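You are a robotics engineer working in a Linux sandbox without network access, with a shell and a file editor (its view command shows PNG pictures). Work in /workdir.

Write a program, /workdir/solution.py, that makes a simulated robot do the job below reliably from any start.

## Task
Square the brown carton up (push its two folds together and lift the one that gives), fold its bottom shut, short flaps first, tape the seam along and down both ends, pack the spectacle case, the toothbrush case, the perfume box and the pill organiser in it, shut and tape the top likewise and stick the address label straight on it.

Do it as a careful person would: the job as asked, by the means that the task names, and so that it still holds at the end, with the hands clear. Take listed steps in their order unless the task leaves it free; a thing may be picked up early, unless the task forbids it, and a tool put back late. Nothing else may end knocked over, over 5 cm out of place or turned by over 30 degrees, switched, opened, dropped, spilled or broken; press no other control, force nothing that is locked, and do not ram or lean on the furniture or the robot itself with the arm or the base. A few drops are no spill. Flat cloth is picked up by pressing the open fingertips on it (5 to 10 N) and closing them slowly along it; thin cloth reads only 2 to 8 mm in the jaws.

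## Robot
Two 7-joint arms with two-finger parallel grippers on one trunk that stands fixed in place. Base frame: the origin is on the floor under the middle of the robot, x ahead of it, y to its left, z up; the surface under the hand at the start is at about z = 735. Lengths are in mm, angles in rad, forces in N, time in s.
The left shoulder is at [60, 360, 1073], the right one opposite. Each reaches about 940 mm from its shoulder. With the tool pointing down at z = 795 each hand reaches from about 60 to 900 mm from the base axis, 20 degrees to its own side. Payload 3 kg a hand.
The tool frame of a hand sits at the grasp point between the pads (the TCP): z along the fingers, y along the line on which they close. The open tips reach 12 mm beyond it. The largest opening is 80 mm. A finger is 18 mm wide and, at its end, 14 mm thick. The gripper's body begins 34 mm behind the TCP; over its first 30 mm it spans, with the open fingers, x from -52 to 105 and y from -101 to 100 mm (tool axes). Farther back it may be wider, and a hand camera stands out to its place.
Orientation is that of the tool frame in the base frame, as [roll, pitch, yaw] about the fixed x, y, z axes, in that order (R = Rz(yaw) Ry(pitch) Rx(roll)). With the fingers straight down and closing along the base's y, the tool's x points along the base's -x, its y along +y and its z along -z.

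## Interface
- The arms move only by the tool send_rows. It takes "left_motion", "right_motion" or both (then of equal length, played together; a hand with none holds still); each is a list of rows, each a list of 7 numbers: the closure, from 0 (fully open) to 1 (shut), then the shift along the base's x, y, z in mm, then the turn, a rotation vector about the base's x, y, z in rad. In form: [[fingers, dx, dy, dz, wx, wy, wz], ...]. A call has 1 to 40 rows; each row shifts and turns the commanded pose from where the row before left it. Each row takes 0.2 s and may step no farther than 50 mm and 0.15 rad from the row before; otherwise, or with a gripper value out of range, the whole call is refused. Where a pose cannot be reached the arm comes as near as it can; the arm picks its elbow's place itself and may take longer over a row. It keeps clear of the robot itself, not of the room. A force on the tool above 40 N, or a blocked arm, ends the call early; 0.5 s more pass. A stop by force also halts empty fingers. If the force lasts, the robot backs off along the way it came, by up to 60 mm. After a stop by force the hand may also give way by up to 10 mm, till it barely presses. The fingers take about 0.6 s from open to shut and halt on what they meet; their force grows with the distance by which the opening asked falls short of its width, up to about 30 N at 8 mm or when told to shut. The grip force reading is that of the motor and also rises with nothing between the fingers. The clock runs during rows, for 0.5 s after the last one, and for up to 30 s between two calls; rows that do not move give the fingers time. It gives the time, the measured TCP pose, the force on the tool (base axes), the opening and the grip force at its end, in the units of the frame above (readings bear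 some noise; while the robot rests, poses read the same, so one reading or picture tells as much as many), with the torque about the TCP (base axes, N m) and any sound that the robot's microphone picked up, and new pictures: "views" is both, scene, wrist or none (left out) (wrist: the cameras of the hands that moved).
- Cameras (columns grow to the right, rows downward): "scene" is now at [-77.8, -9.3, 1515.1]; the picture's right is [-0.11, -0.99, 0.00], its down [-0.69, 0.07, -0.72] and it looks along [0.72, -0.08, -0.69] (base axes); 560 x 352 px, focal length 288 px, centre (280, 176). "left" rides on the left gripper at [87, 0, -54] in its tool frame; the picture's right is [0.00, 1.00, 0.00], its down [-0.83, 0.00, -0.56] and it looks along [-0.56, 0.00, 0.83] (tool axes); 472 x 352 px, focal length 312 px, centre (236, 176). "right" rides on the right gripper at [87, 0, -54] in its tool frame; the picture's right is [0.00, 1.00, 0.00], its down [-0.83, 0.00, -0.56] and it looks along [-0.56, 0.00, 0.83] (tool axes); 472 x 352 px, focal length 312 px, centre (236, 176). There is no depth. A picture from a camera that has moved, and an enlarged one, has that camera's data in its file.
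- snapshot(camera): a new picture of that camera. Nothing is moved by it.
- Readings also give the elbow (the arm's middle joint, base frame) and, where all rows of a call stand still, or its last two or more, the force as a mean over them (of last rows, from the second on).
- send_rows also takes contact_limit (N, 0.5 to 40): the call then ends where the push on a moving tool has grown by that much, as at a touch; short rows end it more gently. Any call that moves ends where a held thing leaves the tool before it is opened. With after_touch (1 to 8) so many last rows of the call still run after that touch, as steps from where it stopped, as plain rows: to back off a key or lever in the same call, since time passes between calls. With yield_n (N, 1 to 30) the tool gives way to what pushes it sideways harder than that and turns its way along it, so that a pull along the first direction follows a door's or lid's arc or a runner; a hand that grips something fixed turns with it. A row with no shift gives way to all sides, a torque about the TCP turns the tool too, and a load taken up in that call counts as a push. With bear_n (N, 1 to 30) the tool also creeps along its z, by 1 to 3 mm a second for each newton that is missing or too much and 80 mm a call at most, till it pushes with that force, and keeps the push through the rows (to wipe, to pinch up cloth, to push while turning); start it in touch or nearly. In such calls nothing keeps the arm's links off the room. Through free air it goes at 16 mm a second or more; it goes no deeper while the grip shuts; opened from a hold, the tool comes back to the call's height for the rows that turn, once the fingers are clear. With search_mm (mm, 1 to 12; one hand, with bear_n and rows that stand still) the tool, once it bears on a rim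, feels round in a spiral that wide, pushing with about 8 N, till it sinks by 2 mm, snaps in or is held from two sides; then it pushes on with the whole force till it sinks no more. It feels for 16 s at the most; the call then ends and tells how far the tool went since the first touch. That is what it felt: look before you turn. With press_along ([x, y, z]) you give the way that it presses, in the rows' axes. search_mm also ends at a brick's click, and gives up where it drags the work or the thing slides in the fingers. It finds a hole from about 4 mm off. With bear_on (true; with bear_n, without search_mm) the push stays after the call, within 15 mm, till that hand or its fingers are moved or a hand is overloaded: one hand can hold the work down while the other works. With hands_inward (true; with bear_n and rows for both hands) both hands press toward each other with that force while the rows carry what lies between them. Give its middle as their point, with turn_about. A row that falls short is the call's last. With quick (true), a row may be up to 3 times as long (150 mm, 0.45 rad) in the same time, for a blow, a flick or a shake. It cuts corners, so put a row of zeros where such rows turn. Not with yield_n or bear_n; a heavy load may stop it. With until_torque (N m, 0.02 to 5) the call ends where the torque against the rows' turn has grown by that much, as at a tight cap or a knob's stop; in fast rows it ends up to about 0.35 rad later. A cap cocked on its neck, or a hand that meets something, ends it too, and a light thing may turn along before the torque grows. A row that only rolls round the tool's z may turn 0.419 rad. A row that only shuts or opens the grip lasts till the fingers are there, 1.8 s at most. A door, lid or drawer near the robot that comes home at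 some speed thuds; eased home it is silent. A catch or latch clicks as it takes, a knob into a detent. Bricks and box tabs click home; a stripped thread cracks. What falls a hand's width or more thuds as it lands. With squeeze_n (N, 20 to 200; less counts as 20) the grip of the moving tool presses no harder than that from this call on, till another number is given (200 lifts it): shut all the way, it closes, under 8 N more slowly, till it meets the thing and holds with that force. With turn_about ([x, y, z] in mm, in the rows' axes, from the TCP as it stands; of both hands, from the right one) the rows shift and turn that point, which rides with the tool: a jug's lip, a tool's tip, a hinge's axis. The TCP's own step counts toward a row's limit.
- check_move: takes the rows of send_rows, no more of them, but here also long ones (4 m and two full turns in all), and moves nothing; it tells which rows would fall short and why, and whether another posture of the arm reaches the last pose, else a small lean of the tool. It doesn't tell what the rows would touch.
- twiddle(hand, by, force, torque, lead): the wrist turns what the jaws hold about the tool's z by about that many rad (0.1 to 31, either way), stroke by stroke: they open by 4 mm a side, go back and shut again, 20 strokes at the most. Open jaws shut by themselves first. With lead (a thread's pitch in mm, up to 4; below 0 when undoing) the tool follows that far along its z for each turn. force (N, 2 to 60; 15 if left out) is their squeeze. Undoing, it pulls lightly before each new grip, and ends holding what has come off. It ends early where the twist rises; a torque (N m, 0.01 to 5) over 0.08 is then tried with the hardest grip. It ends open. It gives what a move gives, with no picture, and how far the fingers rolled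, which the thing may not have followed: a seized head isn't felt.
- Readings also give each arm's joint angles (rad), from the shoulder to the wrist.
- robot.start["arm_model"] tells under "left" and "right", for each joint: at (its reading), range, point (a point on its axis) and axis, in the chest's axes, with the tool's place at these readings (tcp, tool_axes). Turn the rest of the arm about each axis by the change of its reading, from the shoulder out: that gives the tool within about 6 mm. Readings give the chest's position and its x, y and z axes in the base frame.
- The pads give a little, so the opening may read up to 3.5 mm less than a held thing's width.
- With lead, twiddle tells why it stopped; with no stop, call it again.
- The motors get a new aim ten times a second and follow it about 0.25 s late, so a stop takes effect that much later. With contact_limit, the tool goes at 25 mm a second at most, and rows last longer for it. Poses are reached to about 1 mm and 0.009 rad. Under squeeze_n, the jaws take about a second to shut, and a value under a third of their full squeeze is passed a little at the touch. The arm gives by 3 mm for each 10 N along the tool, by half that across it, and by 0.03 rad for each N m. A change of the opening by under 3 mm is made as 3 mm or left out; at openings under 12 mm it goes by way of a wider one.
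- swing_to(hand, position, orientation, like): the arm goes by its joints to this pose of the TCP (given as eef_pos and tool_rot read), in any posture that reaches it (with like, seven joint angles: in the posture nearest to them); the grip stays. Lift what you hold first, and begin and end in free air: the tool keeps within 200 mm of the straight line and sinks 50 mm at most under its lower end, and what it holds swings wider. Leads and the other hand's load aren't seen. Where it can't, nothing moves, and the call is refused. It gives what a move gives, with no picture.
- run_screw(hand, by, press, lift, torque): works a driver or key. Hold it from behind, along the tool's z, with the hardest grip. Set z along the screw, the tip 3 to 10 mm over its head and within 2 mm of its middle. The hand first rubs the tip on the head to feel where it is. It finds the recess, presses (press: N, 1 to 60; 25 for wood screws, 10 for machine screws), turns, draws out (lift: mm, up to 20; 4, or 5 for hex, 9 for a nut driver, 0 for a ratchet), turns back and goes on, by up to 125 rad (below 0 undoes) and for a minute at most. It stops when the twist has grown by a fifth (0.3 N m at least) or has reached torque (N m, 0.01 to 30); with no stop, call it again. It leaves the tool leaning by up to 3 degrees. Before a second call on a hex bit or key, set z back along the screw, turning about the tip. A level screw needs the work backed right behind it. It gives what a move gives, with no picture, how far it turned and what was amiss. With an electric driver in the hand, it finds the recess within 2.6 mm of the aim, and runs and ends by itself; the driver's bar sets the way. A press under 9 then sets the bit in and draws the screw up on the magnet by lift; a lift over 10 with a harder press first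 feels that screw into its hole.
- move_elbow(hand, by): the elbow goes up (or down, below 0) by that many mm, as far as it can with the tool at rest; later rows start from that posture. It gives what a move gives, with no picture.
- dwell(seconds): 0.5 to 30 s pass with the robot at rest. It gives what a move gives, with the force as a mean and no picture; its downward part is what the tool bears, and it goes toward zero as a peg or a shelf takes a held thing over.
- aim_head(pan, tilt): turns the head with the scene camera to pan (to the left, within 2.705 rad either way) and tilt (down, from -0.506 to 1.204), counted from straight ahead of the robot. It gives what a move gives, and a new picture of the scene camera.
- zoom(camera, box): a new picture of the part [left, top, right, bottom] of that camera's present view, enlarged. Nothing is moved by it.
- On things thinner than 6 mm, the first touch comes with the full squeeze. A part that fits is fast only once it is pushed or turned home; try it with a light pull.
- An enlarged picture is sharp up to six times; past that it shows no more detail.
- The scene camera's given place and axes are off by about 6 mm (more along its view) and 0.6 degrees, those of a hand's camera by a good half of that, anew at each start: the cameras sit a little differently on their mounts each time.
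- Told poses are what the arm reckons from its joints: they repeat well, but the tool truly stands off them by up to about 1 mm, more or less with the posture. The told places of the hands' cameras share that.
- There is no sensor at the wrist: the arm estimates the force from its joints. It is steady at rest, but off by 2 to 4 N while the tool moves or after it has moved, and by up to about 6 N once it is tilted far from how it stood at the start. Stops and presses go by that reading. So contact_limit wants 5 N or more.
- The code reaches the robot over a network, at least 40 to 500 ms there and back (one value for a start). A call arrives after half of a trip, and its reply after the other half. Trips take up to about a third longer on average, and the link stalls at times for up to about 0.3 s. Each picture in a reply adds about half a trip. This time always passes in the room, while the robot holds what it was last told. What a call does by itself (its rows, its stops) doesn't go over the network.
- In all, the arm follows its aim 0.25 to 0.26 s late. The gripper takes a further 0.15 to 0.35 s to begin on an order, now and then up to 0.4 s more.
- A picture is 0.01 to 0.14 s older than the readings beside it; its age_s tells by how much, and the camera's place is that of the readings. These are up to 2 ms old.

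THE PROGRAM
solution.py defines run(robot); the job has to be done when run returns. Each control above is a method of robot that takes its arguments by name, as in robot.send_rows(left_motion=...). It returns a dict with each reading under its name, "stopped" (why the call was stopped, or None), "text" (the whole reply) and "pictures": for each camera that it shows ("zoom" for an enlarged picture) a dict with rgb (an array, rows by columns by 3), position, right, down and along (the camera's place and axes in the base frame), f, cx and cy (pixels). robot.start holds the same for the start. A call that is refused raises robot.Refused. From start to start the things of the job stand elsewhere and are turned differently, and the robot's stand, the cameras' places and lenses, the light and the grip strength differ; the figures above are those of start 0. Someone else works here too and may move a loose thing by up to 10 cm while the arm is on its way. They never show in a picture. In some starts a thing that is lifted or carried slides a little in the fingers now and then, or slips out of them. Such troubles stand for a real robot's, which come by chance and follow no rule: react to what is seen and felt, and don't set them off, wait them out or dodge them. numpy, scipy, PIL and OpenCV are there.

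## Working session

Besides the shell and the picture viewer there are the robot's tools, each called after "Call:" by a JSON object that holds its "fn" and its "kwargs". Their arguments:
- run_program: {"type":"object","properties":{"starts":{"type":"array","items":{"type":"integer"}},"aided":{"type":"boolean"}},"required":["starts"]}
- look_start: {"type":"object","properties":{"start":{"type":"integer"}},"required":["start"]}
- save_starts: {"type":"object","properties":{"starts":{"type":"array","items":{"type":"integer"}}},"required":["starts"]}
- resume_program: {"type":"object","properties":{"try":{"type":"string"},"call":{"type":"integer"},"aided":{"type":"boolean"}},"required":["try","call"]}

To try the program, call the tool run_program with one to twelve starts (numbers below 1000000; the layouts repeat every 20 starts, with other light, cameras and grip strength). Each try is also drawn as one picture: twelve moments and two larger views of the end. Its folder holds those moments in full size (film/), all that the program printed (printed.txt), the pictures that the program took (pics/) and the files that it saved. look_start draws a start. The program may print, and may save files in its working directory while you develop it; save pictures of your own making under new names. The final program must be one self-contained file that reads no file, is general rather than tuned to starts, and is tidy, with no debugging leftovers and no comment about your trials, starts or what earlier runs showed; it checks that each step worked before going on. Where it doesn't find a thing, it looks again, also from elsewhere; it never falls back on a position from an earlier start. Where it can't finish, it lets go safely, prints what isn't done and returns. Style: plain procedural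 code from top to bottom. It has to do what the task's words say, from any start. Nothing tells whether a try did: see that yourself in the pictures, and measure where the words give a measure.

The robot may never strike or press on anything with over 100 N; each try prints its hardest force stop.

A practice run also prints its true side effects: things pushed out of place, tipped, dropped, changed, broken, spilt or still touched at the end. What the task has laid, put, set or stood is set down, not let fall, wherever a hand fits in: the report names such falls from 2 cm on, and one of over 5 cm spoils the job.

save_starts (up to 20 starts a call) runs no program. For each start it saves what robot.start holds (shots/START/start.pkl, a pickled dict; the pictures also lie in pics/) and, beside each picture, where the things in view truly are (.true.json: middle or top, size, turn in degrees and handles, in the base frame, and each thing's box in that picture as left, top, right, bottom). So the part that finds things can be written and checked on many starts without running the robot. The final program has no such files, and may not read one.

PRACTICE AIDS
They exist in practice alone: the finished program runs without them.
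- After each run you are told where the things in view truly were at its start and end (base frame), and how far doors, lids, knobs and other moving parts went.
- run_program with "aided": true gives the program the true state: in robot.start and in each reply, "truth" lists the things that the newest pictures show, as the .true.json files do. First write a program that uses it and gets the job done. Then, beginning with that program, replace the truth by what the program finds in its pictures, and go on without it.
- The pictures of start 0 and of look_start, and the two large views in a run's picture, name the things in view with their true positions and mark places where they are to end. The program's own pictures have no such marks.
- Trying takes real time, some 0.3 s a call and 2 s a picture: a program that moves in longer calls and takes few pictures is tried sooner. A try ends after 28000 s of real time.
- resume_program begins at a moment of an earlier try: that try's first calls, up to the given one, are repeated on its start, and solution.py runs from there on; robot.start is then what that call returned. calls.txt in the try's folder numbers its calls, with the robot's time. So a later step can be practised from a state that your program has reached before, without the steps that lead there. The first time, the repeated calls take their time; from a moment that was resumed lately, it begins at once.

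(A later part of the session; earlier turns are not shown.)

```bash
cd /workdir; cat src/h_steps.py
```

```text
# ---------------------------------------------------------------- loose things

def survey():
    """Find the table and the things on it, and measure on the flat carton how the cameras sit on their mounts."""
    for hand in HANDS:
        swing_straight(hand, REST)
    S['head'] = make_view('scene', call('aim_head', pan=0, tilt=.72)['pictures']['scene'])
    S['table'] = table_edges(S['head'])
    set_white([S['head']])
    flat = locate('flat carton')
    views = [view for hand in HANDS for view in views_round(hand, flat, ((80, 1060), (140, 1130), (195, 1080)))]
    views.append(zoom_view(flat, TABLE, 330))
    flat, match = fit(flat_carton, flat, (50, 50, 20), 'carton', views, (25, 14, 8, 4, 4), ('scene',) + HANDS)
    if match < .7:
        S['mount'] = {camera: np.zeros(6) for camera in S['mount']}
        raise RuntimeError('the pictures of the flat carton disagree')
    note('flat carton', flat)
    S['table'] = table_edges(S['head'])
    for name in (*ITEMS, 'tape gun', 'label'):
        locate(name)


def moved(name, before, after):
    """Whether two places of a thing differ by more than the hands allow for."""
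    return np.linalg.norm((after - before)[:2]) > 2.5 or abs(wrap(after[2] - before[2])) > (3 if name in ITEMS else 1.5)


def approach(name, routes_to):
    """Bring the hands to the beginning of routes to a thing, till it is seen from there to lie where they expect it."""
    for _ in range(6):
        before = S['place'][name]
        routes = {hand: enter(hand, choices) for hand, choices in routes_to(before).items()}
        there = {hand: joints(hand) for hand in routes}
        if not moved(name, before, locate(name, *routes)) and all(np.allclose(joints(hand), q, atol=.02) for hand, q in there.items()):
            return routes
    raise RuntimeError('the %s does not keep still' % name)


def reach(routes, step=5):
    """Move where nothing should be in the way."""
    if move(routes, step, contact_limit=9):
        raise RuntimeError('something is in the way of the fingers')


def grasps(name, place, hand):
    """Ways down to an item's long sides: the plain ones where they have room and are in reach, or else the next best."""
    (_, width, height), _ = ITEMS[name]
    along, across = heading(place[2])
    away = unit((place - SHOULDER[hand]) * vec(1, 1, 0))
    ways = []
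    for (spare, aside), lean, side in product(((24, 0), (14, 0), (24, 5), (24, -5)),
                                              (0 * UP, .18 * across, -.18 * across, .19 * away, .37 * away), (along, -along)):
        grasp = tip_at(vec(place[0], place[1], TABLE + height - 13) + across * aside, lean - UP, side, 1 - (width + spare) / 80)
        merit = min(room(hand_balls(*grasp), things(name)), 4) - (24 - spare + abs(aside)) / 20 - 6 * np.linalg.norm(lean)
        if in_reach(hand, raised(grasp, 225 * UP)):
            ways.append((merit, [raised(grasp, 120 * UP), grasp]))
    return [way for merit, way in ways if merit > max(merit for merit, _ in ways) - .2]


def hand_for(name):
    return HANDS[int(S['place'][name][1] < np.mean(S['table'][1:]))]


def take(name):
    """Lift an item a little with the hand on its side of the table. Gives that hand and its pose at the grasp."""
    (_, width, height), _ = ITEMS[name]
    hand = hand_for(name)
    grasp = approach(name, lambda place: {hand: grasps(name, place, hand)})[hand][1]
    go(hand, raised(grasp, 45 * UP))
    reach({hand: [grasp]})
    grip(hand, 1., squeeze_n=20)
    S['held'][hand] = grasp[:2]
    del S['boxes'][name]
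    shift(hand, 55 * UP, step=12)
    if S[hand + '_width'] < min(width, height) - 6:
        raise RuntimeError('the fingers missed the ' + name)
    return hand, grasp[:2]


def clear_away(name, needed):
    """Put an item aside if it lies within the balls that are needed."""
    def gap(by):
        corners = S['boxes'][name][0] + by
        inside = min((corners.min(0)[:2] - (near, right)).min(), left - corners[:, 1].max())
        return min(room(needed, S['boxes'][name], -by), room(specks(S['boxes'][name]), things(name), by) - 8, inside + 5)

    near, right, left = S['table']
    if name not in S['boxes']:
        locate(name)
    for _ in range(3):
        if room(needed, S['boxes'][name]) > 3:
            return
        goal = roomiest(S['place'][name], range(-100, 61, 10), range(-120, 121, 10), gap)
        hand, grasp = take(name)
        by = (goal - S['place'][name]) * vec(1, 1, 0)
        shift(hand, by, step=25)
        set_down(hand, raised(grasp, by))
        note(name, goal)
        shift(hand, 65 * UP)
        locate(name, hand)
        rest(hand)
    raise RuntimeError('there is no room for the ' + name)


# ---------------------------------------------------------------- the carton

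def holding_plan(place):
    """The cost of taping the carton at a place, and the left arm's posture beside the way of the right one."""
    poses = dense([way for ways in taping_routes(place, S['upright']).values() for way in ways])[::2]
    taping, q, _ = plan('right', [poses], like=TAPING_POSTURE)
    if q is None:
        return np.inf, None
    arm = [np.c_[arm_balls('right', q), ARM_RADII] for q in track('right', q, poses)[:, 0]]
    holding, q, _ = plan('left', [[hold(place, S['upright'], True, 0)]], np.vstack(arm + [hand_balls(*p)[[6, 18, 22]] for p in poses]))
    return taping + holding, q


def closing_site():
    """Where both arms can shut and tape the carton, clear of the feeder, the tape gun, the wall and the table's edge."""
    near, right, _ = S['table']
    upright = S['upright']
    least = near + (70 if upright else 90)
    x = max(least, 685, 0 if upright else min(near + 115, 710))
    wish = vec(x, np.clip(max(S['place']['tape gun'][1] + 290, right + 605), np.interp(x, [700, 730], [-95, -25]), -20), 126)
    parts = closing_routes(wish, upright, SPREAD if upright else TUCKED).values()
    routes = [[way for part in parts for way in part.get(hand, ())] for hand in HANDS] + [[hold(wish, upright, True, 0)]]
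    if not upright:
        routes += [turning_route(hand, wish, wish)[:4] for hand in HANDS]
    balls = np.vstack([swept(route) for route in routes] + [footprint(wish)])
    boxes = [*S['boxes']['label'], *S['boxes']['tape gun']]
    site = roomiest(wish, np.arange(0, max(least - x, -40) - 1, -10), range(-40, 31, 10), lambda by: room(balls, boxes, by))
    return min((site + vec(0, 0, spin) for spin in (0, -3, 3)), key=lambda place: holding_plan(place + vec(5, -5, 0))[0])


def footprint(place):
    """Balls round the table's part in which the standing carton turns."""
    return np.array([(place[0] + 140 * cos(a), place[1] + 140 * sin(a), TABLE + 12, 12) for a in range(0, 360, 8)])


def slide_flat(goal):
    """Slide the flat carton under the right hand's open fingertips."""
    def routes_to(flat):
        press = tip_at(vec(flat[0], flat[1], TABLE + 25), -UP, heading(flat[2] + 180)[0], 0.)
        route = [raised(press, 150 * UP), press]
        return {'right': [route, other_way(route)]}

    go('right', approach('flat carton', routes_to)['right'][1])
    shift('right', -25 * UP, step=2, contact_limit=7)
    bear_down('right', 8)
    shift('right', (goal - S['place']['flat carton']) * vec(1, 1, 0), step=4, bear_n=8)
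    lift_off('right', 150 * UP)
    rest('right')


def make_room(site):
    """Slide the flat carton and shift the items till the hands have room to square it up and stand it at site."""
    def hands(flat, stages):
        return np.vstack([swept([way for _, routes in squaring_routes(flat, site)[stages] for way in routes[hand]]) for hand in HANDS])

    for _ in range(5):
        goal = flat = locate('flat carton')
        at_folds, fixed = hands(flat, slice(6)), [*S['boxes']['label'], *S['boxes']['tape gun']]
        if room(at_folds, fixed) < 2:
            xs = np.arange(0, np.clip(S['table'][0] + 70 - flat[0], -70, -1), -10)
            goal = roomiest(flat, xs, range(-50, 51, 10), lambda by: room(at_folds, fixed, by))
        slide = (goal != flat).any()
        needed = [hands(goal, slice(None)), footprint(site)] + [specks(flat_carton(*goal)) + vec(0, 0, 0, 8)] * int(slide)
        for place in pulling_places(S['place']['tape gun']):
            needed += [hand_balls(*at_gun(place, 0, .38)), specks(gun(*place))]
        for name in ITEMS:
            attempt(clear_away, name, np.vstack(needed))
        if not slide:
            return
        slide_flat(goal)
    raise RuntimeError('there is no room at the folds')


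def square_up():
    """Push the folds together, open the carton and stand it on its top flaps."""
    def routes_to(flat):
        return {hand: [[way for _, routes in squaring_routes(flat, site) for way in routes[hand]]] for hand in HANDS}

    site = S['site'] = vec(*closing_site()[:2], 64)
    make_room(site)
    approach('flat carton', routes_to)
    for i, (step, routes) in enumerate(squaring_routes(S['place']['flat carton'], site)):
        move(routes, step)
        if i == 5:
            if S['left_contact_force'][1] - S['right_contact_force'][1] < 2:
                raise RuntimeError('the carton did not open')
            S['held'] = dict.fromkeys(HANDS)
    S['held'] = {}
    del S['boxes']['flat carton']
    S['place']['carton'], S['boxes']['carton'] = site, carton(*site)
    rest()


def confirm(flaps):
    """Make sure, with the hands about to touch it, that the carton still stands where it was measured."""
    before = S['place']['carton']
    change = measure_carton(flaps)[0] - before
    if np.linalg.norm(change[:2]) > 10 or abs(wrap(change[2])) > 5:
        raise RuntimeError('the carton has been moved')
    S['place']['carton'] = before


def bend_square():
    """Push the folds together once more where the carton has sprung back too far."""
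    angle = 127
    for _ in range(4):
        place, _ = drag(S['site'], OPEN, 30)
        if S['shear'] < 5:
            return
        routes = {hand: enter(hand, [bending_route(hand, place, S['shear'], S['site'], angle)]) for hand in HANDS}
        confirm(OPEN)
        for part, step in ((slice(1, 2), 25), (slice(2, 5), 6), (slice(5, 6), 45)):
            move({hand: route[part] for hand, route in routes.items()}, step, .04)
        S['place']['carton'], S['boxes']['carton'] = S['site'], carton(*S['site'])
        rest()
        angle += 4
    raise RuntimeError('the carton does not stay square')


def tuck_short_flaps():
    place, _ = measure_carton(OPEN)
    routes = min(({hand: tucking_route(hand, place, side) for hand in HANDS} for side in (1, -1)),
                 key=lambda routes: sum(plan(hand, [route])[0] for hand, route in routes.items()))
    for hand, route in routes.items():
        enter(hand, [route])
    confirm(OPEN)
    move(routes, 20)
    rest()
    measure_carton(TUCKED)


def drag(goal, flaps, slack=10):
    """Drag the carton by a flap that stands up, till it is within slack of goal."""
    for _ in range(4):
        place, angles = measure_carton(flaps)
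        if np.linalg.norm((goal - place)[:2]) < slack and abs(wrap(goal[2] - place[2])) < .3 * slack:
            return place, angles
        routes = dragging_routes(place, S['shear'], goal, S['upright'])
        hand = min(HANDS, key=lambda hand: plan(hand, routes)[0])
        route = enter(hand, routes)
        confirm(flaps)
        go(hand, route[1], step=20)
        grip(hand, 1.)
        go(hand, *route[2:-2], step=15, angle=.08)
        grip(hand, .4)
        go(hand, route[-1])
        S['place']['carton'] = goal
        S['boxes']['carton'] = carton(*goal, *flaps, upright=S['upright'])
        rest(hand)
    raise RuntimeError('the carton does not follow the hand')


def fold():
    """Shut the upper flaps, the short ones first, and leave the left hand holding them down."""
    upright = S['upright']
    place, flaps = drag(closing_site(), SPREAD if upright else TUCKED)
    parts = closing_routes(place, upright, flaps)
    for hand in HANDS:
        enter(hand, [[way for part in parts.values() for way in part.get(hand, ())]])
    confirm(flaps)
    move(parts['shorts'], 10)
    move(parts['hold shorts'], 6)
    move(parts['reach long'], 20)
    if not 1.5 < grip('left', 1.) < 8:
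        raise RuntimeError('the fingers missed the long flap')
    for name, step in (('first long', 6), ('cross over', 30), ('second long', 8)):
        move(parts[name], step)
    grip('left', .75)
    for name, step in (('let go', 10), ('press', 6), ('reach seam', 20), ('take over', 4), ('shift', 30), ('press again', 3)):
        move(parts[name], step)
    shift('left', 20 * UP)
    shift('left', heading(place[2])[0] * 80 + 100 * UP)
    hold_seam(measure_carton(SHUT)[0])
    shift('right', 130 * UP)
    rest('right')
    if measure_carton(SHUT)[1].min() < 78:
        raise RuntimeError('the flaps are not shut')


def hold_seam(place):
    """Hold the flaps down with the left hand, in a posture that will leave the right arm room to tape."""
    def at(beside, height):
        return hold(place, S['upright'], beside, height)

    u, w = heading(place[2])
    above = raised(at(False, 120), u * 60 + w * 40)
    q = holding_plan(place)[1]
    if q is None:
        raise RuntimeError('the carton stands out of reach')
    swing('left', track('left', q, dense([at(True, 0), at(True, 35), at(False, 35), at(False, 0), above]))[-1, 0])
    go('left', at(False, 30), at(False, 4), step=20)
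    bear_down('left', 18)
    S['beside'] = False


# ---------------------------------------------------------------- taping

def at_gun(place, height, closure):
    """The right hand's waypoint over the tape gun, rolled about the handle where it would not reach upright."""
    for roll in range(0, 41, 4):
        frame = turn(UP, place[2]) @ turn(vec(1, 0, 0), roll * -np.sign(sin(place[2])))
        grasp = vec(place[0], place[1], TABLE + GUN_HEIGHT + roll / 5) + frame @ GUN_GRASP[0], frame @ GUN_GRASP[1], closure
        if in_reach('right', grasp):
            break
    return raised(grasp, height * frame[:, 2])


def pulling_places(place):
    """The places by which the tape gun is pulled nearer, till the upright hand reaches it."""
    places = [place]
    while at_gun(places[-1] + vec(8, 0, 0) * (len(places) > 1), 0, 0.)[0][2] > TABLE + GUN_HEIGHT + GUN_GRASP[0][2] + .1:
        places.append(places[-1] - vec(8, 0, 0))
    return places


def hub():
    """The pixels that the red hub of the tape roll fills in the right hand's picture."""
    red = mask(hand_view('right'), 'hub')[:240].astype(np.uint8)
    outlines = cv2.findContours(cv2.morphologyEx(red, cv2.MORPH_OPEN, np.ones((7, 7), np.uint8)), cv2.RETR_EXTERNAL, cv2.CHAIN_APPROX_SIMPLE)[0]
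    filled = np.zeros_like(red)
    if outlines:
        cv2.fillConvexPoly(filled, cv2.convexHull(max(outlines, key=cv2.contourArea)), 1)
    return filled > 0


def gun_slipped():
    now = hub()
    return (now ^ S['hub']).sum() > .1 * (now | S['hub']).sum()


def grasp_gun():
    """Grasp the tape gun near its roll, or lightly at its butt if it lies overturned or on something."""
    def routes_to(place):
        route = [at_gun(place, height, .38) for height in (170, 50, 0)]
        if S['upset']:
            up = hanging_route(place, 1)
            route[1:] = [(up[0][0] + height * UP, up[0][1], .38) for height in (70, max(S['lift'], 0) - 6)] + up
        return {'right': [route]}

    route = approach('tape gun', routes_to)['right']
    S.setdefault('home', S['place']['tape gun'])
    go('right', route[1])
    if go('right', route[2], step=5, contact_limit=9):
        go('right', *route[1::-1])
        for name in ITEMS:
            if name in S['boxes'] and hand_for(name) == 'right':
                locate(name, 'right')
                clear_away(name, hand_balls(*route[2]))
        raise RuntimeError('something was in the way of the fingers')
    if not 16 < grip('right', 1., squeeze_n=20 if S['upset'] else 200) < 36:
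        raise RuntimeError('the fingers missed the tape gun')
    S['hub'], S['held']['right'] = hub(), route[2][:2]


def right_gun():
    """Lift the upset tape gun till it hangs, spin it about its length if it is overturned, and lay it down flat."""
    goal = pulling_places(S['home'])[-1]
    go('right', *hanging_route(S['place']['tape gun'], 1)[1:], step=12)
    go('right', *enter('right', [hanging_route(goal, -1 if S['upset'] == overturned_gun else 1)[::-1]]), step=8)
    del S['held']['right']
    grip('right', .55, squeeze_n=200)
    shift('right', 170 * UP)
    note('tape gun', goal)
    S['upset'] = None


def release_gun(goal):
    del S['held']['right']
    grip('right', .62)
    grip('right', .38)
    go('right', at_gun(goal, 170, .38))
    note('tape gun', goal)
    change = locate('tape gun', 'right') - goal
    if np.linalg.norm(change[:2]) > 20 or abs(wrap(change[2], 360)) > 12 or S['upset']:
        raise RuntimeError('the tape gun does not lie where it should')


def take_gun():
    """Lift the tape gun in an upright grasp, for which it may first have to be righted or pulled nearer."""
    for _ in range(4):
        grasp_gun()
        places = pulling_places(S['place']['tape gun'])
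        if S['upset']:
            right_gun()
        elif len(places) > 1:
            go('right', *[at_gun(place, 0, 1.) for place in places], step=5, angle=.04)
            release_gun(places[-1])
        else:
            shift('right', 10 * UP, step=3)
            return shift('right', 230 * UP, step=25)
    raise RuntimeError('the tape gun cannot be taken up')


def lay_gun_down():
    """Lay the tape gun where it was first taken; the table levels it if it has tipped in the fingers."""
    if 'right' not in S['held']:
        take_gun()
    enter('right', [[at_gun(S['home'], height, 1.) for height in (240, 0)]])
    go('right', at_gun(S['home'], 130 if gun_slipped() else 30, 1.), step=25)
    go('right', at_gun(S['home'], -3, 1.), step=3, contact_limit=14)
    release_gun(S['home'])


def press_roller(start, toward, give):
    """Press the roller on the card, from start on, till the arm gives by so many mm. Gives the shift that this took."""
    def lag():
        (aim, wanted), (p, R) = S['aim']['right'], pose('right')
        return (aim - p + (wanted - R) @ GUN_GRASP[1].T @ (ROLLER - GUN_GRASP[0])) @ toward

    go('right', start, step=5, angle=.06)
    free = lag()
    for _ in range(6):
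        missing = give - (lag() - free); S.setdefault('lags', []).append(round(float(lag()), 1))
        if missing < .7:
            break
        shift('right', toward * min(missing, give), step=3)
    return S['aim']['right'][0] - start[0]


def roll_strip():
    """Roll the tape gun over the seam and both ends while the left hand keeps the flaps down."""
    def roll(name, by, step):
        go('right', *[raised(way, by) for way in parts[name]], step=step, angle=.06)

    take_gun()
    upright, place = S['upright'], S['place']['carton']
    parts, u = taping_routes(place, upright), heading(place[2])[0]
    enter('right', [[way for ways in parts.values() for way in ways]], like=TAPING_POSTURE)
    bear_down('left', 18)
    if gun_slipped() or go('right', *parts['come'], step=5, contact_limit=14) or gun_slipped():
        go('right', parts['come'][0], step=20)
        lay_gun_down()
        raise RuntimeError('the tape gun does not sit in the fingers as it should')
    roll('first end', press_roller(parts['first end'][0], u, 6), 4)
    roll('first edge', 0, 5)
    down = press_roller(parts['seam'][0], -UP, 4)
    roll('seam', down, 8)
    if not S['beside']:
        lift_off('left', 45 * UP)
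        go('left', hold(place, upright, True, 35), hold(place, upright, True, 3), step=25)
        S['beside'] = True
    bear_down('left', 18)
    roll('rest of seam', down, 12)
    roll('second edge', 0, 6)
    roll('second end', press_roller(parts['second end'][0], -u, 6), 5)
    roll('leave', 0, 25)


def taped():
    """Whether there is tape, which is redder than the card beside it, all along the seam and well down both ends."""
    def contrast(view, line):
        across = np.arange(-60, 61, 2)
        points = np.array([[at(a, b, h) for b in across] for a, h in line])
        colours = sample(cv2.GaussianBlur(view['rgb'], (0, 0), 1), project(view, points)[0])
        redness = np.log((colours[..., 0] + 3) / (colours[..., 2] + 3))
        return np.median(redness[:, abs(across) < 15], 1) - np.median(redness[:, abs(across) > 33], 1)

    place = S['place']['carton']
    u, w, at = carton_axes(place, S['upright'])
    contrasts = [contrast(zoom_view(place, at(0, 0, 0)[2], 220), [(a, 3) for a in range(-110, 111, 10)])]
    for hand, end in zip(HANDS, (1, -1)):
        enter(hand, [[(at(a * end, 0, h), tool(w * lean - UP, u * end), 0.)]
                     for a, h, lean in ((220, 130, 0), (200, 90, 0), (170, 60, 0), (190, 80, .45))])
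        contrasts.append(contrast(hand_view(hand), [(end * (HALF_LONG + CARD), h) for h in range(-15, -46, -10)]))
        rest(hand)
    S['contrasts'] = np.concatenate(contrasts)
    return np.concatenate(contrasts).min() > .1


def tape():
    """Tape the flaps that the left hand holds shut, once more if the strip has gaps."""
    for _ in range(3):
        attempt(roll_strip, hands=['right'], tries=4)
        lift_off('left', 70 * UP + 40 * heading(S['place']['carton'][2])[1])
        attempt(lay_gun_down, hands=['right'], tries=4)
        del S['home']
        rest('right', 'left')
        place, flaps = measure_carton(SHUT)
        if flaps.min() < 78:
            break
        if taped():
            return
        hold_seam(place)
    raise RuntimeError('the tape does not hold')


# ---------------------------------------------------------------- packing

def packing_site():
    """Where the carton can be turned over and spread open within the left arm's reach, and leaves room above the items."""
    def gap(by):
        return min(room(hands, boxes, by) + 8, room(body, palms, by), 4 * (752 - np.linalg.norm((wish + by - SHOULDER['left'])[:2])))

    near, right, left = S['table']
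    wish = vec(max(675, near + 55), min((left + right) / 2 + 110, -10), 59)
    routes = [route for hand in HANDS for route in (turning_route(hand, S['place']['carton'], wish)[-4:], spreading_route(hand, wish, True))]
    hands, body = np.vstack([swept(route) for route in routes]), specks(carton(*wish, *SPREAD, upright=True))
    boxes = things('carton')
    palms = boxes + [stand([block((-52, -107, 55), (52, 107, 200))], *S['place'][name])[0] for name in ITEMS if name in S['boxes']]
    return roomiest(wish, np.arange(0, max(near + 55 - wish[0], -30) - 1, -10), range(-70, 121, 10), gap)


def turn_over():
    """Turn the carton onto its taped bottom, between both hands."""
    place, _ = measure_carton(SHUT)
    goal = S['site'] = packing_site()
    routes = {hand: turning_route(hand, place, goal) for hand in HANDS}
    for hand, route in routes.items():
        enter(hand, [route])
    confirm(SHUT)
    for first, last, step, angle in ((1, 2, 20, .14), (2, 3, 4, .14), (3, 5, 8, .04), (5, -4, 45, .14), (-4, -3, 10, .14),
                                     (-3, -2, 3, .14), (-2, -1, 8, .14), (-1, None, 30, .14)):
        S['held'] = dict.fromkeys(HANDS * (first in (3, 5, -4, -3)))
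        move({hand: route[first:last] for hand, route in routes.items()}, step, angle)
    S['upright'], S['place']['carton'] = True, goal
    S['boxes']['carton'] = carton(*goal, upright=True)
    rest()
    measure_carton(OPEN)


def spread():
    """Bend the long flaps outward, so that the hands can reach into the carton."""
    place, _ = measure_carton(OPEN)
    routes = {hand: enter(hand, [route, other_way(route)]) for hand in HANDS for route in [spreading_route(hand, place, True)]}
    confirm(OPEN)
    move(routes, 12)
    S['boxes']['carton'] = carton(*place, *SPREAD, upright=True)
    rest()
    if measure_carton(SPREAD)[1][::2].max() > -50:
        raise RuntimeError('the long flaps do not stay out')


def drops(name, place):
    """Ways down into the carton for an item: the first two lie side by side, the others on top of them."""
    index = list(ITEMS).index(name)
    lane, lean = (38, -40)[index % 2], (15, 12)[index // 2]
    depth = (42 + (HALF_WIDE - abs(lane)) * sin(lean)) / cos(lean)
    u, w, at = carton_axes(place, True)
    ends = [tip_at(at(0, lane, -depth) - 10 * side, w * np.sign(lane) * sin(lean) - UP * cos(lean), side, 1.) for side in (u, -u)]
    return [[raised(end, 200 * UP), end] for end in ends]


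def lies_inside(name, place):
    """Whether a hand's camera sees the item in the carton."""
    hand = hand_for(name)
    enter(hand, drops(name, place))
    view = hand_view(hand)
    rest(hand)
    mouth = brick(*place, (2 * HALF_LONG, 2 * HALF_WIDE, RIM[True]))
    scale = project(view, mouth[0].mean(0))[1] / view['f']
    S['inside'] = (mask(view, name) & (silhouette(view, mouth) > 0)).sum() * scale ** 2 / np.prod(ITEMS[name][0][:2]), view
    return S['inside'][0] > .2


def pack(name):
    place, _ = drag(S['site'], SPREAD, 25)
    if name not in S['boxes']:
        if lies_inside(name, place):
            return
        locate(name)
    hand, _ = take(name)
    shift(hand, 170 * UP)
    set_down(hand, enter(hand, drops(name, place))[1])
    if not lies_inside(name, place):
        raise RuntimeError('the %s is not in the carton' % name)
```

```bash
cd /workdir; cat src/a_base.py src/f_move.py src/g_look.py src/i_label.py src/z_run.py; cat dev/harness.py
```

```text
"""Make up a flat carton, pack it, tape it and label it with two arms.

Lengths are in mm, forces in N, joint angles in rad and all other angles in degrees.
A pose is (position, rotation matrix); a waypoint may add the closure of the fingers.
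Things are modelled as sets of boxes, which serve both to find them in pictures and to keep clear of them.
"""
from itertools import product

import cv2
import numpy as np
from scipy.optimize import least_squares
from scipy.spatial.transform import Rotation

HANDS = ('left', 'right')
UP = np.array([0., 0., 1.])
TABLE, TABLE_LENGTH = 735., 1100.

# The latest readings, the commanded poses and what is known of the cameras and the things.
S = {}


# ---------------------------------------------------------------- geometry

def vec(*values):
    return np.array(values, float)


def unit(v):
    return v / np.linalg.norm(v)


def sin(angle):
    return np.sin(np.radians(angle))


def cos(angle):
    return np.cos(np.radians(angle))


def turn(axis, angle):
    return Rotation.from_rotvec(unit(axis) * np.radians(angle)).as_matrix()


def heading(yaw):
    """The level direction of this yaw and the one to its right."""
    return vec(cos(yaw), sin(yaw), 0), vec(sin(yaw), -cos(yaw), 0)


def wrap(angle, period=180):
    return (angle + period / 2) % period - period / 2


def tool(z, side):
    """Tool orientation with the fingers along z and the camera toward side."""
    z = unit(z)
    x = unit(side - z * (side @ z))
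    return np.column_stack([x, np.cross(z, x), z])


def other_way(route):
    """The same route with the two fingers swapped."""
    return [(w[0], w[1] * vec(-1, -1, 1), *w[2:]) for w in route]


def between(a, b, step, angle):
    """Poses from a (left out) to b in steps of at most step mm and angle rad."""
    shift, spin = b[0] - a[0], Rotation.from_matrix(b[1] @ a[1].T).as_rotvec()
    n = int(max(np.linalg.norm(shift) / step, np.linalg.norm(spin) / angle)) + 1
    return [(a[0] + shift * s, Rotation.from_rotvec(spin * s).as_matrix() @ a[1]) for s in np.arange(1, n + 1) / n]


def dense(route, step=40, angle=.15):
    return [route[0][:2]] + [p for a, b in zip(route, route[1:]) for p in between(a, b, step, angle)]


CORNERS = np.array([[i, j, k] for i in (0, 1) for j in (0, 1) for k in (0, 1)], float)


def block(low, high, axes=np.eye(3), origin=0.):
    """The eight corners of the box from low to high, in axes given as rows."""
    return origin + (np.array(low) + CORNERS * np.subtract(high, low)) @ np.array(axes)


def stand(boxes, x, y, yaw):
    """Boxes given in a thing's own frame, put on the table at this place."""
    return np.array(boxes) @ turn(UP, yaw).T + vec(x, y, TABLE)


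def distance(points, boxes):
    """How far each point lies outside the nearest of the boxes (below 0 inside)."""
    nearest = np.full(points.shape[:-1], 999.)
    for box in boxes:
        sides = box[[4, 2, 1]] - box[0]
        size = np.linalg.norm(sides, axis=1)
        out = np.abs((points - box.mean(0)) @ (sides.T / size)) - size / 2
        nearest = np.minimum(nearest, np.linalg.norm(np.maximum(out, 0), axis=-1) + np.minimum(out.max(-1), 0))
    return nearest


# ---------------------------------------------------------------- moving

def call(name, **arguments):
    try:
        reply = getattr(S['robot'], name)(**arguments)
    except S['robot'].Refused as refusal:
        raise RuntimeError('%s was refused: %s' % (name, refusal))
    S.update(reply)
    if 'left the tool' in (reply.get('stopped') or ''):
        S['held'] = {}
    return reply


def pose(hand):
    return vec(*S[hand + '_eef_pos']), Rotation.from_euler('xyz', S[hand + '_tool_rot']).as_matrix()


def joints(hand):
    return vec(*S[hand + '_joint angles'])


def other(hand):
    return HANDS[hand == 'left']


def move(routes, step=45, angle=.14, **options):
    """Play the hands' routes together. True if it ended at a touch that was asked for; any other stop is an error."""
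    rows, aim = {hand: [] for hand in routes}, dict(S['aim'])
    for ways in zip(*routes.values()):
        changes = {}
        for hand, way in zip(routes, ways):
            changes[hand] = np.r_[way[0] - aim[hand][0], Rotation.from_matrix(way[1] @ aim[hand][1].T).as_rotvec()]
            aim[hand] = way[:2]
            S['closure'][hand] = way[2] if len(way) > 2 else S['closure'][hand]
        n = int(max(max(np.linalg.norm(c[:3]) / step, np.linalg.norm(c[3:]) / angle) for c in changes.values()) - 1e-6) + 1
        for hand in routes:
            rows[hand] += [np.r_[S['closure'][hand], changes[hand] / n].tolist()] * n
    count = len(rows[hand])
    for part in np.array_split(np.arange(count), (count + 39) // 40):
        stopped = call('send_rows', **{hand + '_motion': rows[hand][part[0]:part[-1] + 1] for hand in routes}, **options)['stopped']
        if stopped:
            break
    for hand in routes:
        S['aim'][hand] = pose(hand) if stopped or 'bear_n' in options else aim[hand]
    if stopped and 'as much as was asked' not in stopped:
        raise RuntimeError('a move was stopped: ' + stopped)
    return bool(stopped)


def go(hand, *route, **options):
    return move({hand: route}, **options)


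def shift(hand, by, **options):
    return go(hand, raised(S['aim'][hand], by), **options)


def grip(hand, closure, **options):
    go(hand, (*S['aim'][hand], closure), **options)
    return S[hand + '_width']


def bear_down(hand, force):
    """Press down and keep the push while the other hand works."""
    go(hand, *[S['aim'][hand]] * 8, bear_n=force, press_along=[0, 0, -1], bear_on=True)


def lift_off(hand, by):
    """End such a push."""
    shift(hand, by, step=15)
    S['aim'][hand] = pose(hand)


def crowding(gap, wanted):
    return 10 * np.clip(1 - gap / wanted, 0, None) ** 2


def room_boxes():
    """The wall to the right of the table and the door frame that stands out from it."""
    near, right, _ = S['table']
    return [block((-500, right - 500, 0), (1500, right - 15, 2500)), block((-500, right - 500, 0), (near + 10, right + 105, 2500))]


def strain(hand, q, avoid=()):
    """How near the postures come to the joints' limits, the room, the things and the balls to avoid."""
    margin = np.minimum(q - LIMITS[:, 0], LIMITS[:, 1] - q)
    margin[..., 3] = np.minimum(margin[..., 3], q[..., 3] - .45)
    balls = arm_balls(hand, q)
    boxes = room_boxes() + [box for name in ('carton', 'label') for box in S['boxes'].get(name, ())]
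    gap = np.minimum(distance(balls, boxes), balls[..., 2] - TABLE - 45) - ARM_RADII
    cost = crowding(margin, .35).sum(-1) + crowding(gap.min(-1), 30)
    if len(avoid):
        squares = (balls ** 2).sum(-1)[..., None] - 2 * balls @ avoid[:, :3].T + (avoid[:, :3] ** 2).sum(1)
        cost += crowding(((np.sqrt(np.maximum(squares, 0)) - avoid[:, 3]).min(-1) - ARM_RADII).min(-1), 50)
    return cost


def plan(hand, routes, avoid=(), like=None):
    """The easiest of the routes, as (cost, the posture to begin it in, route)."""
    best = (np.inf, None, None)
    for route in routes:
        poses = dense(route)
        q = postures(hand, *poses[0])
        if len(q):
            path = track(hand, q, poses)
            miss = np.linalg.norm(chain(hand, path)[-1][0] - np.array([p for p, _ in poses])[:, None], axis=-1)
            cost = (strain(hand, path, avoid) + miss ** 2).max(0)
            if like is None:
                cost += .5 * (path[..., 1:3] ** 2).sum(-1).mean(0) + .05 * ((q - REST) ** 2).sum(1)
            else:
                cost += 10 * ((q - like) ** 2).sum(1)
            if cost.min() < best[0]:
                best = (cost.min(), q[cost.argmin()], route)
    return best


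def swing_straight(hand, q, splits=3):
    """Go to a posture by the joints, in halves where the whole way is refused."""
    p, R = chain(hand, q)[-1]
    try:
        reply = call('swing_to', hand=hand, position=p.tolist(), orientation=Rotation.from_matrix(R).as_euler('xyz').tolist(), like=q.tolist())
    except RuntimeError:
        if not splits:
            raise
        swing_straight(hand, (joints(hand) + q) / 2, splits - 1)
        return swing_straight(hand, q, splits - 1)
    S['aim'][hand] = pose(hand)
    if reply['stopped']:
        raise RuntimeError('a swing was stopped: ' + reply['stopped'])


def swing(hand, q):
    """Go to a posture: along a straight line with a load, and by way of higher ones if the direct way comes near something."""
    def nearest(q, goal):
        return np.clip(track(hand, q, between(chain(hand, q)[-1], goal, 40, .15))[-1, 0], LIMITS[:, 0] + .1, LIMITS[:, 1] - .1)

    def higher(q):
        return nearest(q, raised(chain(hand, q)[-1], 120 * UP))

    def cost(way):
        path = np.vstack([np.linspace(a, b, 14)[1:] for a, b in zip([now] + way, way)])
        fingers = np.vstack([hand_balls(p, R) for p, R in zip(*chain(hand, path)[-1])])
        apart = np.linalg.norm(fingers[:, None, :3] - arm[:, :3], axis=-1) - fingers[:, 3:] - arm[:, 3]
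        return strain(hand, path, arm).max() + crowding(min(room(fingers, boxes), apart.min()), 30)

    now = joints(hand)
    if np.abs(q - now).max() < .02:
        return
    arm = np.vstack([np.c_[arm_balls(other(hand), joints(other(hand))), ARM_RADII], hand_balls(*pose(other(hand)))])
    boxes = room_boxes() + things()
    ways = [[q], [higher(q), q], [higher(now), q], [higher(now), higher(q), q], [REST, q], [higher(now), REST, higher(q), q]]
    costs = [cost(way) + .5 * len(way) for way in ways]
    if hand in S['held']:
        line = between(chain(hand, now)[-1], chain(hand, q)[-1], 150, .5)
        ways.append([nearest(start, goal) for start, goal in zip(np.linspace(now, q, len(line) + 1)[1:], line[:-1])] + [q])
        costs.append(cost(ways[-1]) - 5)
    for posture in ways[np.argmin(costs)]:
        if np.abs(posture - joints(hand)).max() > .01:
            swing_straight(hand, posture)


def enter(hand, routes, **options):
    """Swing to the beginning of the easiest route and give that route."""
    cost, q, route = plan(hand, routes, **options)
    if cost > 100:
        raise RuntimeError('out of the reach of the %s arm' % hand)
    swing(hand, q)
    go(hand, route[0])
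    return route


def rest(*hands):
    for hand in hands or HANDS:
        swing(hand, REST)


def set_down(hand, there):
    """Lower what a hand holds till it touches or is there, let it go and go up again."""
    above = S['aim'][hand]
    if go(hand, raised(there, 25 * UP), step=5, contact_limit=10):
        raise RuntimeError('something is in the way of what the hand holds')
    go(hand, raised(there, -3 * UP), step=3, contact_limit=6)
    del S['held'][hand]
    grip(hand, 1 - (S[hand + '_width'] + 10) / 80, squeeze_n=200)
    go(hand, above, step=25)


def let_go(*hands):
    """Set down what these hands still hold, open them and take them out of the way, as far as each of these can be done."""
    def lower_carton():
        move({hand: [raised(S['aim'][hand], (TABLE + 70 - S['aim'][hand][0][2]) * UP)] for hand in HANDS}, 5, contact_limit=10)

    def put_back(hand):
        grasp = S['held'][hand]
        shift(hand, 100 * UP, step=20)
        set_down(hand, enter(hand, [[raised(grasp, 200 * UP), grasp]])[1])

    def withdraw(hand):
        S['held'].pop(hand, None)
        grip(hand, min(S['closure'][hand], .7), squeeze_n=200)
        if S['aim'][hand][0][2] < TABLE + 330:
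            shift(hand, 10 * UP - 45 * S['aim'][hand][1][:, 2], step=10)
            shift(hand, 90 * UP, step=25)

    for hand in hands:
        S['aim'][hand] = pose(hand)
    if len(S['held']) == 2:
        parts = [(lower_carton,)]
    else:
        parts = [(put_back, hand) for hand in hands if hand in S['held'] and S[hand + '_width'] > 5]
    for part, *arguments in parts + [(part, hand) for part in (withdraw, rest) for hand in hands]:
        try:
            part(*arguments)
        except RuntimeError as trouble:
            print('While letting go,', trouble)


def attempt(step, *arguments, hands=HANDS, tries=3):
    """Do a step; where it goes wrong, let go with these hands and begin it again."""
    for _ in range(tries - 1):
        try:
            return step(*arguments)
        except RuntimeError as trouble:
            print('Trying again, because', trouble)
            let_go(*hands)
    return step(*arguments)


# ---------------------------------------------------------------- finding things

def head_view():
    S['head'] = make_view('scene', call('snapshot', camera='scene')['pictures']['scene'])
    return S['head']


def zoom_view(place, z, half):
    """An enlarged picture of the head camera that spans half mm to either side of a place."""
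    pixel, depth = project(S['head'], vec(place[0], place[1], z))
    whole = vec(*S['head']['rgb'].shape[1::-1]) / 2
    size = whole * min(half * S['head']['f'] / depth / whole[0], 1)
    middle = np.clip(pixel, size, 2 * whole - size)
    box = np.r_[middle - size, middle + size].astype(int).tolist()
    return make_view('scene', call('zoom', camera='scene', box=box)['pictures']['zoom'])


def hand_view(hand):
    return make_view(hand, call('snapshot', camera=hand)['pictures'][hand])


def views_round(hand, place, stations):
    """A hand's pictures of a place, taken from above at these (bearing toward its own side, height)."""
    def station(bearing, z):
        out = heading(bearing if hand == 'left' else -bearing)[0]
        wish = vec(place[0], place[1], z) + 200 * out, tool(-UP, out), 0.
        inward = unit((SHOULDER[hand] - wish[0]) * vec(1, 1, 0))
        return raised(wish, inward * next((by for by in range(0, 300, 15) if in_reach(hand, raised(wish, inward * (by - 20)))), 300))

    route = [station(*x) for x in stations]
    views = []
    for waypoint in enter(hand, [route]):
        go(hand, waypoint)
        views.append(hand_view(hand))
    rest(hand)
    if hand not in S['white']:
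        set_white(views)
    return views


def table_edges(view):
    """The table's near, right and left edge, where its top stands out most from the floor."""
    def rise(profile):
        return np.nan_to_num(profile[6:] - profile[:-6])

    x, y = np.arange(440., 1040, 4), np.arange(-980., 720, 4)
    points = np.stack([*np.meshgrid(x, y, indexing='ij'), np.full((len(x), len(y)), TABLE)], -1)
    grey = sample(view['rgb'].min(2), project(view, points)[0])
    near = x[3 + rise(np.percentile(grey[:72, 95:295], 70, axis=1)).argmax()]
    steps, y = rise(np.percentile(grey[(x > near + 10) & (x < near + 300)], 70, axis=0)), y[3:-3]
    fitting = np.abs(y - y[:, None] - TABLE_LENGTH) < 50
    right, left = np.unravel_index(((steps[:, None] - steps) * fitting).argmax(), fitting.shape)
    return near, y[right], y[left]


def looks(name):
    """How a thing looks: its models, colours, height, area in a picture and the yaws to try."""
    if name in ITEMS:
        (length, width, height), rounding = ITEMS[name]
        return ([lambda x, y, yaw: brick(x, y, yaw, (length - rounding, width - rounding, height))],
< truncated lines 388-411 >
...carton(*views_round(hand, (760, y if hand == 'left' else -y), [(180, 1100)])), []


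def note(name, place):
    S['place'][name] = place
    if name in ITEMS:
        S['boxes'][name] = brick(*place, ITEMS[name][0])
    else:
        S['boxes'][name] = {'flat carton': flat_carton, 'tape gun': gun, 'label': feeder}[name](*place)
    return place


def locate(name, *hands):
    """Find a thing on the table with the head camera and those of these hands, and note where and how it lies."""
    models, colours, z, area, yaws = looks(name)
    for views, starts in sightings(name, hands):
        spots, fits = patches(views[0], colours[0], z, area), []
        tilt = (15, 6, 10) if name == 'tape gun' and len(views) > 1 else ()
        for model in models:
            guesses = starts + [(*(spot - model(0, 0, yaw).mean((0, 1)))[:2], yaw) for spot in spots for yaw in yaws]
            fits += [(*fit(model, np.r_[guess, np.zeros(len(tilt))], (50, 50, 30, *tilt), colour, views), model)
                     for guess in search(model, guesses, colours[0], views)[:2] for colour in colours]
        values, match, model = max(fits, key=lambda result: result[1], default=(None, 0, None))
        if match > .5:
            if name == 'tape gun':
                S['lift'], pitch = values[3:5] if tilt else (0, 0)
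                S['upset'] = model if model == overturned_gun or S['lift'] > 8 or abs(pitch) > 4 else None
            return note(name, values[:3])
    raise RuntimeError('the %s is not to be seen' % name)


def measure_carton(flaps, *hands):
    """Measure the standing carton, whose upper flaps should stand at these angles. Gives its place and their angles."""
    def model(*values):
        return carton(*values, upright=S['upright'])

    guess, z = S['place']['carton'], TABLE + RIM[S['upright']] - 40
    for wide in (False, True):
        views = [zoom_view(guess, z, 450 if wide else 300)] + [hand_view(hand) for hand in hands]
        starts = [(*spot[:2], yaw) for spot in patches(views[0], 'carton', z, 60000) for yaw in range(0, 180, 45)] if wide else [guess]
        shears = (0, 25, 50) if wide and flaps == OPEN else (0,)
        start = search(model, [(*place, *flaps, shear) for place in starts + [guess] * wide for shear in shears], 'carton', views)[0]
        values, match = fit(model, start, (30, 30, 15, 12, 12, 12, 12, 8), 'carton', views, (14, 8, 4, 4))
        if match > .55:
            if not 0 <= values[2] < 180:
                values = np.r_[values[:2], values[2] % 180, np.roll(values[3:7], 2), values[7]]
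            S['place']['carton'], S['boxes']['carton'], S['shear'] = values[:3], model(*values), values[7]
            return values[:3], values[3:7]
    raise RuntimeError('the carton does not stand as it should')


def things(*but):
    """The boxes of all known things but these."""
    return [box for name, boxes in S['boxes'].items() if name not in but for box in boxes]


def roomiest(wish, xs, ys, gap):
    """The place, shifted from wish by one of the xs and ys, that best keeps gap(shift) at 15 mm or more."""
    shifts = [vec(x, y, 0) for x in xs for y in ys]
    return wish + max(shifts, key=lambda by: min(gap(by), 15) - .06 * np.linalg.norm(by))


# ---------------------------------------------------------------- the label

def peeling_route(place):
    """The left hand's way to the label's free end, where it pinches it, and off the feeder with it."""
    u, w = heading(place[2])
    return [tip_at(vec(place[0], place[1], TABLE + LABEL_HEIGHT + h) + u * (a - 57), u * cos(32) - UP * sin(32), -w, closure)
            for a, h, closure in ((-40, 150, .6), (-20, 3, .6), (15, 3, .6), (15, 12, .6), (0, 32, 1.), (-30, 170, 1.))]


def laying_routes(place):
    """The left hand's ways to lay the label along the near long flap, far end first, and to leave it; the right one's to pin it."""
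    u, w, at = carton_axes(place, True)

    def pinch(a, h, closure):
        return tip_at(at(a, LABEL_LANE, h), -u * cos(42) - UP * sin(42), w, closure)

    lay = [pinch(a, h, 1.) for a, h in ((1, 150), (1, 92), (5, 76), (21, 58), (33, 38), (38, 20))]
    leave = [pinch(a, h, .85) for a, h in ((38, 24), (85, 26), (125, 120))]
    pin = [tip_at(at(a, LABEL_LANE, h), u * sin(25) - UP * cos(25), -u, 1.) for a, h in ((-67, 116), (-41, 26), (-41, 9))]
    return lay, leave, pin


def take_label():
    """Peel the label off the feeder. Gives the left hand's orientation."""
    route = approach('label', lambda place: {'left': [peeling_route(place), other_way(peeling_route(place))]})['left']
    go('left', raised(route[1], 45 * UP), step=20)
    reach({'left': route[1:2]})
    go('left', route[2], step=5)
    go('left', route[3], step=2)
    grip('left', 1.)
    go('left', *route[4:], step=8)
    view = zoom_view(S['place']['label'], TABLE + LABEL_HEIGHT, 150)
    seat = (silhouette(view, label(*S['place']['label'])) > 0) & ~view['hidden']
    if (mask(view, 'paper') & seat).sum() > .5 * seat.sum():
        raise RuntimeError('the label is still on the feeder')
    return route[0][1]


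def measure_label():
    """The place of the label on the carton's top."""
    def model(x, y, yaw):
        return label(x, y, yaw, RIM[True] + CARD)

    place, _ = measure_carton(SHUT)
    middle = carton_axes(place, True)[2](0, LABEL_LANE, CARD)
    views = [zoom_view(middle, middle[2], 170)]
    found, match = fit(model, search(model, [(*middle[:2], place[2])], 'paper', views)[0], (30, 30, 20), 'paper', views)
    if match < .55:
        raise RuntimeError('the label is not on the carton')
    return found


def lay_label():
    """Lay the label on the carton; the right hand pins it while the left one draws its finger off the glue."""
    facing = take_label()
    lay, leave, pin = laying_routes(S['place']['carton'])
    if facing[2, 1] * lay[0][1][2, 1] < 0:
        lay, leave = other_way(lay), other_way(leave)
    enter('left', [lay + leave])
    enter('right', [pin])
    go('left', *lay[1:], step=6)
    go('right', pin[1], step=15)
    go('right', pin[2], step=3)
    bear_down('right', 8)
    go('left', *leave[:2], step=4)
    go('left', leave[2], step=20)
    lift_off('right', 100 * UP)
    rest()
    measure_label()


def press_label():
    """Press the label down all over with the right hand's shut fingertips."""
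    def finger(a, b, h):
        return tip_at(at(a, b, top + h), -UP, -u, 1.)

    u, _, at = carton_axes(measure_label(), True)
    top = CARD
    go('right', enter('right', [[finger(0, 0, 90), finger(0, 0, 12), finger(48, 0, 0), finger(-48, 0, 0)]])[1], step=25)
    go('right', finger(0, 0, 1), step=3)
    bear_down('right', 8)
    top += (pose('right')[0] - finger(0, 0, 0)[0])[2]
    lift_off('right', 12 * UP)
    for b, way in ((0, 1), (22, -1), (-22, 1)):
        for a in np.linspace(-48, 48, 7) * way:
            go('right', finger(a, b, 5), step=10)
            go('right', finger(a, b, -3), finger(a, b, -3), finger(a, b, 5), step=3)
    shift('right', 100 * UP)
    rest()
    if abs(wrap(measure_label()[2] - S['place']['carton'][2])) > 4:
        raise RuntimeError('the label does not lie straight')
# ---------------------------------------------------------------- the job

def begin(robot):
    S.update(robot.start, robot=robot, place={}, boxes={}, white={}, held={}, upset=None, upright=False,
             mount={camera: np.zeros(6) for camera in ('scene',) + HANDS}, closure=dict.fromkeys(HANDS, 0.))
    S['aim'] = {hand: pose(hand) for hand in HANDS}


# What is to be done, how often it may be begun, and the step with its arguments.
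STEPS = [('find the things', 2, survey), ('open the carton', 3, square_up), ('square the carton up', 2, bend_square),
         ('bend the short bottom flaps in', 2, tuck_short_flaps),
         ('fold the bottom shut', 3, fold), ('tape the bottom', 1, tape), ('turn the carton over', 2, turn_over),
         ('spread the top flaps', 2, spread), *[('pack the ' + name, 4, pack, name) for name in ITEMS],
         ('fold the top shut', 3, fold), ('tape the top', 1, tape),
         ('lay the label on', 3, lay_label), ('press the label down straight', 2, press_label)]


def run(robot):
    begin(robot)
    for done, (_, tries, *step) in enumerate(STEPS):
        try:
            attempt(*step, tries=tries)
        except Exception as trouble:
            print('Stopping, because', trouble)
            print('Not done:', '; '.join(step[0] for step in STEPS[done:]))
            return let_go(*HANDS)
    print('The carton is packed, taped and labelled.')

# ---- dev harness
import pickle, base64, builtins, traceback, time
from PIL import Image
np.set_printoptions(precision=1, suppress=True, linewidth=200)
TR = {}; N = [0]
def log(*a):
    with open('log.txt', 'a') as f: builtins.print('[%d]' % N[0], *a, file=f)
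_call = call
def extra():
    return ' | '.join(l for l in S['text'].split('\n') if not any(l.startswith(k) for k in('time_s','left_','right_','chest','head pan','pictures','stops so')) and 'joints allow' not in l).replace('the force on the tool changed by as much as was asked','touch').replace("; the commanded pose now lies on the row's line, as far along as the tool got",'')[:170]
def call(name, **k):
    N[0] += 1
    r = _call(name, **k); t = r.get('truth')
    if t:
        t = t['things'] if isinstance(t, dict) else t
        TR.update({x['name']: x for x in t}); S['seen'] = [x['name'] for x in t]
    if name in ('send_rows', 'swing_to') and (r.get('stopped') or 'reach' in r['text'] or 'thud' in r['text'] or 'crack' in r['text']): log('  ', name, extra())
    return r
def show(tag=''):
    log(tag, *['%s p%s F%s w%s g%s' % (h[0], np.array(S[h+'_eef_pos']), np.array(S[h+'_contact_force']), S[h+'_width'], S[h+'_grasp_force']) for h in HANDS], extra())
def true_place(name):
    try:
        if name in ITEMS: t = TR[name]; return vec(*t['centre'][:2], t['yaw'])
        if name == 'tape gun': t = TR['red tape gun']; return vec(*t['handles'][0][:2], t['yaw'])
        if name == 'label': t = TR['address label']; return vec(*t['centre'][:2], t['yaw'] + 90)
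        c = TR['brown carton']
        if name == 'flat carton': return vec(*(vec(*c['centre'][:2]) + 85 * heading(c['yaw'])[0][:2]), c['yaw'] + 90)
        return vec(*(vec(*c['centre']) - (1 if c['centre'][2] < 830 else -1) * 86.75 * np.cross(UP, heading(c['yaw'])[0]))[:2], c['yaw'])
    except KeyError: return None
def err(name, p):
    t = true_place(name)
    return '' if t is None else 'err %s' % vec(*(p - t)[:2], wrap(p[2] - t[2]))
def true_flaps():
    k = 't' if S['upright'] else 'b'
    return ' '.join(n.split()[2][:2] + '=%g' % t['now'] for n, t in sorted(TR.items()) if 'now' in t and n in S.get('seen', ()) and n.split()[3][0] == k)
def save(view, name, boxes=None, colour=None):
    im = view['rgb'].copy()
    if colour: m = mask(view, colour).astype(np.uint8); im[(m - cv2.erode(m, np.ones((3, 3), np.uint8))) > 0] = (0, 255, 255); im[view['hidden']] //= 2
    if boxes is not None: s = silhouette(view, boxes); im[(s - cv2.erode(s, np.ones((3, 3), np.uint8))) > 0] = (255, 0, 0)
    Image.fromarray(im).save(name + '.png')
_fit = fit
def fit(model, guess, spread, colour, views, *a):
    v, m = _fit(model, guess, spread, colour, views, *a); S['fit'] = (v, m)
    S.setdefault('fits', []).append(round(float(m), 2))
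    for i, view in enumerate(views[:3]): save(view, 'f%03d_%d' % (N[0], i), model(*v), colour)
    if len(a) > 1 or len(guess) > 3 or len(views) > 1: pickle.dump(dict(views=[{k: x for k, x in w.items() if k not in COLOURS} for w in views], S=state(), TR=dict(TR), guess=guess), open('f%03d.pkl' % N[0], 'wb'))
    return v, m
_locate = locate
def locate(name, *hands):
    S['fits'] = []; p = _locate(name, *hands); log(name, hands or '', p, err(name, p), S['fits'], *([S['upset'] and S['upset'].__name__, S['fit'][0][3:], '%.1f' % S['lift'], TR.get('red tape gun', {}).get('tilt')] if name == 'tape gun' else [])); return p
_measure = measure_carton
def measure_carton(flaps, *hands):
    S['fits'] = []
    try: return _measure(flaps, *hands)
    finally: v = S['fit'][0]; log('carton', v, err('carton', v[:3]), S['fits'], true_flaps())
_hub = hub
def hub():
    h = _hub(); t = TR.get('red tape gun'); o = ''
    if t and 'red tape gun' in S['seen']:
        p, R = pose('right'); G = GUN_GRASP[1] @ R.T; H = G @ (vec(*t['handles'][0]) - p); D = G @ (vec(*t['centre']) - t['handles'][0]); o = 'true tcp %s dir %s' % (-H, D)
    b = S.get('hub', h); log('hub', h.sum(), '%.3f' % ((h ^ b).sum() / max((h | b).sum(), 1)), o, 'grip', S['right_grasp_force'], 'F', S['right_contact_force']); return h
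_ml = measure_label
def measure_label():
    S['fits'] = []
    try: return _ml()
    finally: t = TR.get('address label', {}); log('label on', S['fit'][0], err('label', S['fit'][0]), S['fits'], t.get('tilt'), t.get('foot_top_z'))
_plan = plan
def plan(hand, routes, *a, **k):
    r = _plan(hand, routes, *a, **k)
    if r[0] > 25 and S.get('verbose'): log('   plan', hand, '%.1f' % r[0], r[1])
    return r
def print(*a): log('PRINT', *a); builtins.print(*a)
_taped = taped
def taped():
    r = _taped(); log('taped', r, '%.2f' % S['contrasts'].min() if r and S['contrasts'].min() > .2 else (100 * S.pop('contrasts')).astype(int).tolist()); return r
_inside = lies_inside
def lies_inside(name, place):
    r = _inside(name, place); share, view = S.pop('inside'); log('inside', name, '%.2f' % share); save(view, 'in%03d' % N[0], None, name); return r
_press = press_roller
def press_roller(*a):
    n = N[0]; r = _press(*a); log('press %.1f in %d' % (r @ a[1], N[0] - n), S.pop('lags'), 'F', S['right_contact_force']); return r
_move = move
def move(routes, *a, **k):
    r = _move(routes, *a, **k)
    for h in routes:
        miss = S[h + '_eef_pos'] - S['aim'][h][0]
        if np.linalg.norm(miss) > 9: log('   MISS', h, miss, 'F', S[h + '_contact_force'], S[h + '_joint angles'])
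    if S.get('verbose'): show(' '.join('%s=%g' % (n.split()[2][:2], t['now']) for n, t in TR.items() if 'wall' in n and n in S['seen']))
    return r
def state():
    return {k: ({a: b for a, b in v.items() if a in ('position', 'axes', 'f', 'cx', 'cy', 'camera')} | {'rgb': v['rgb'].shape} if k == 'head' else v) for k, v in S.items() if k not in ('upset', 'robot', 'pictures', 'truth', 'text', 'fit', 'fits')}
def mark(tag):
    pickle.dump((state(), N[0]), open('state_%s.pkl' % tag, 'wb')); log('== mark', tag, 't=%d' % S['time_s'])
def restore(robot):
    begin(robot)
    if RESUME:
        s, N[0] = pickle.loads(base64.b64decode(RESUME)); S.update(s); S['head']['rgb'] = np.zeros(S['head']['rgb'], np.uint8); S['text'] = ''
def run(robot):
    restore(robot)
    try:
        for i, step in list(enumerate(STEPS))[FIRST:LAST]:
            log('##', step[0]); attempt(*step[2:], tries=step[1]); mark(i + 1)
        if 'extra_step' in globals(): extra_step()
    except Exception as e: log('FAILED',repr(e),[(f.name,f.lineno) for f in traceback.extract_tb(e.__traceback__)][1:]); show()
```

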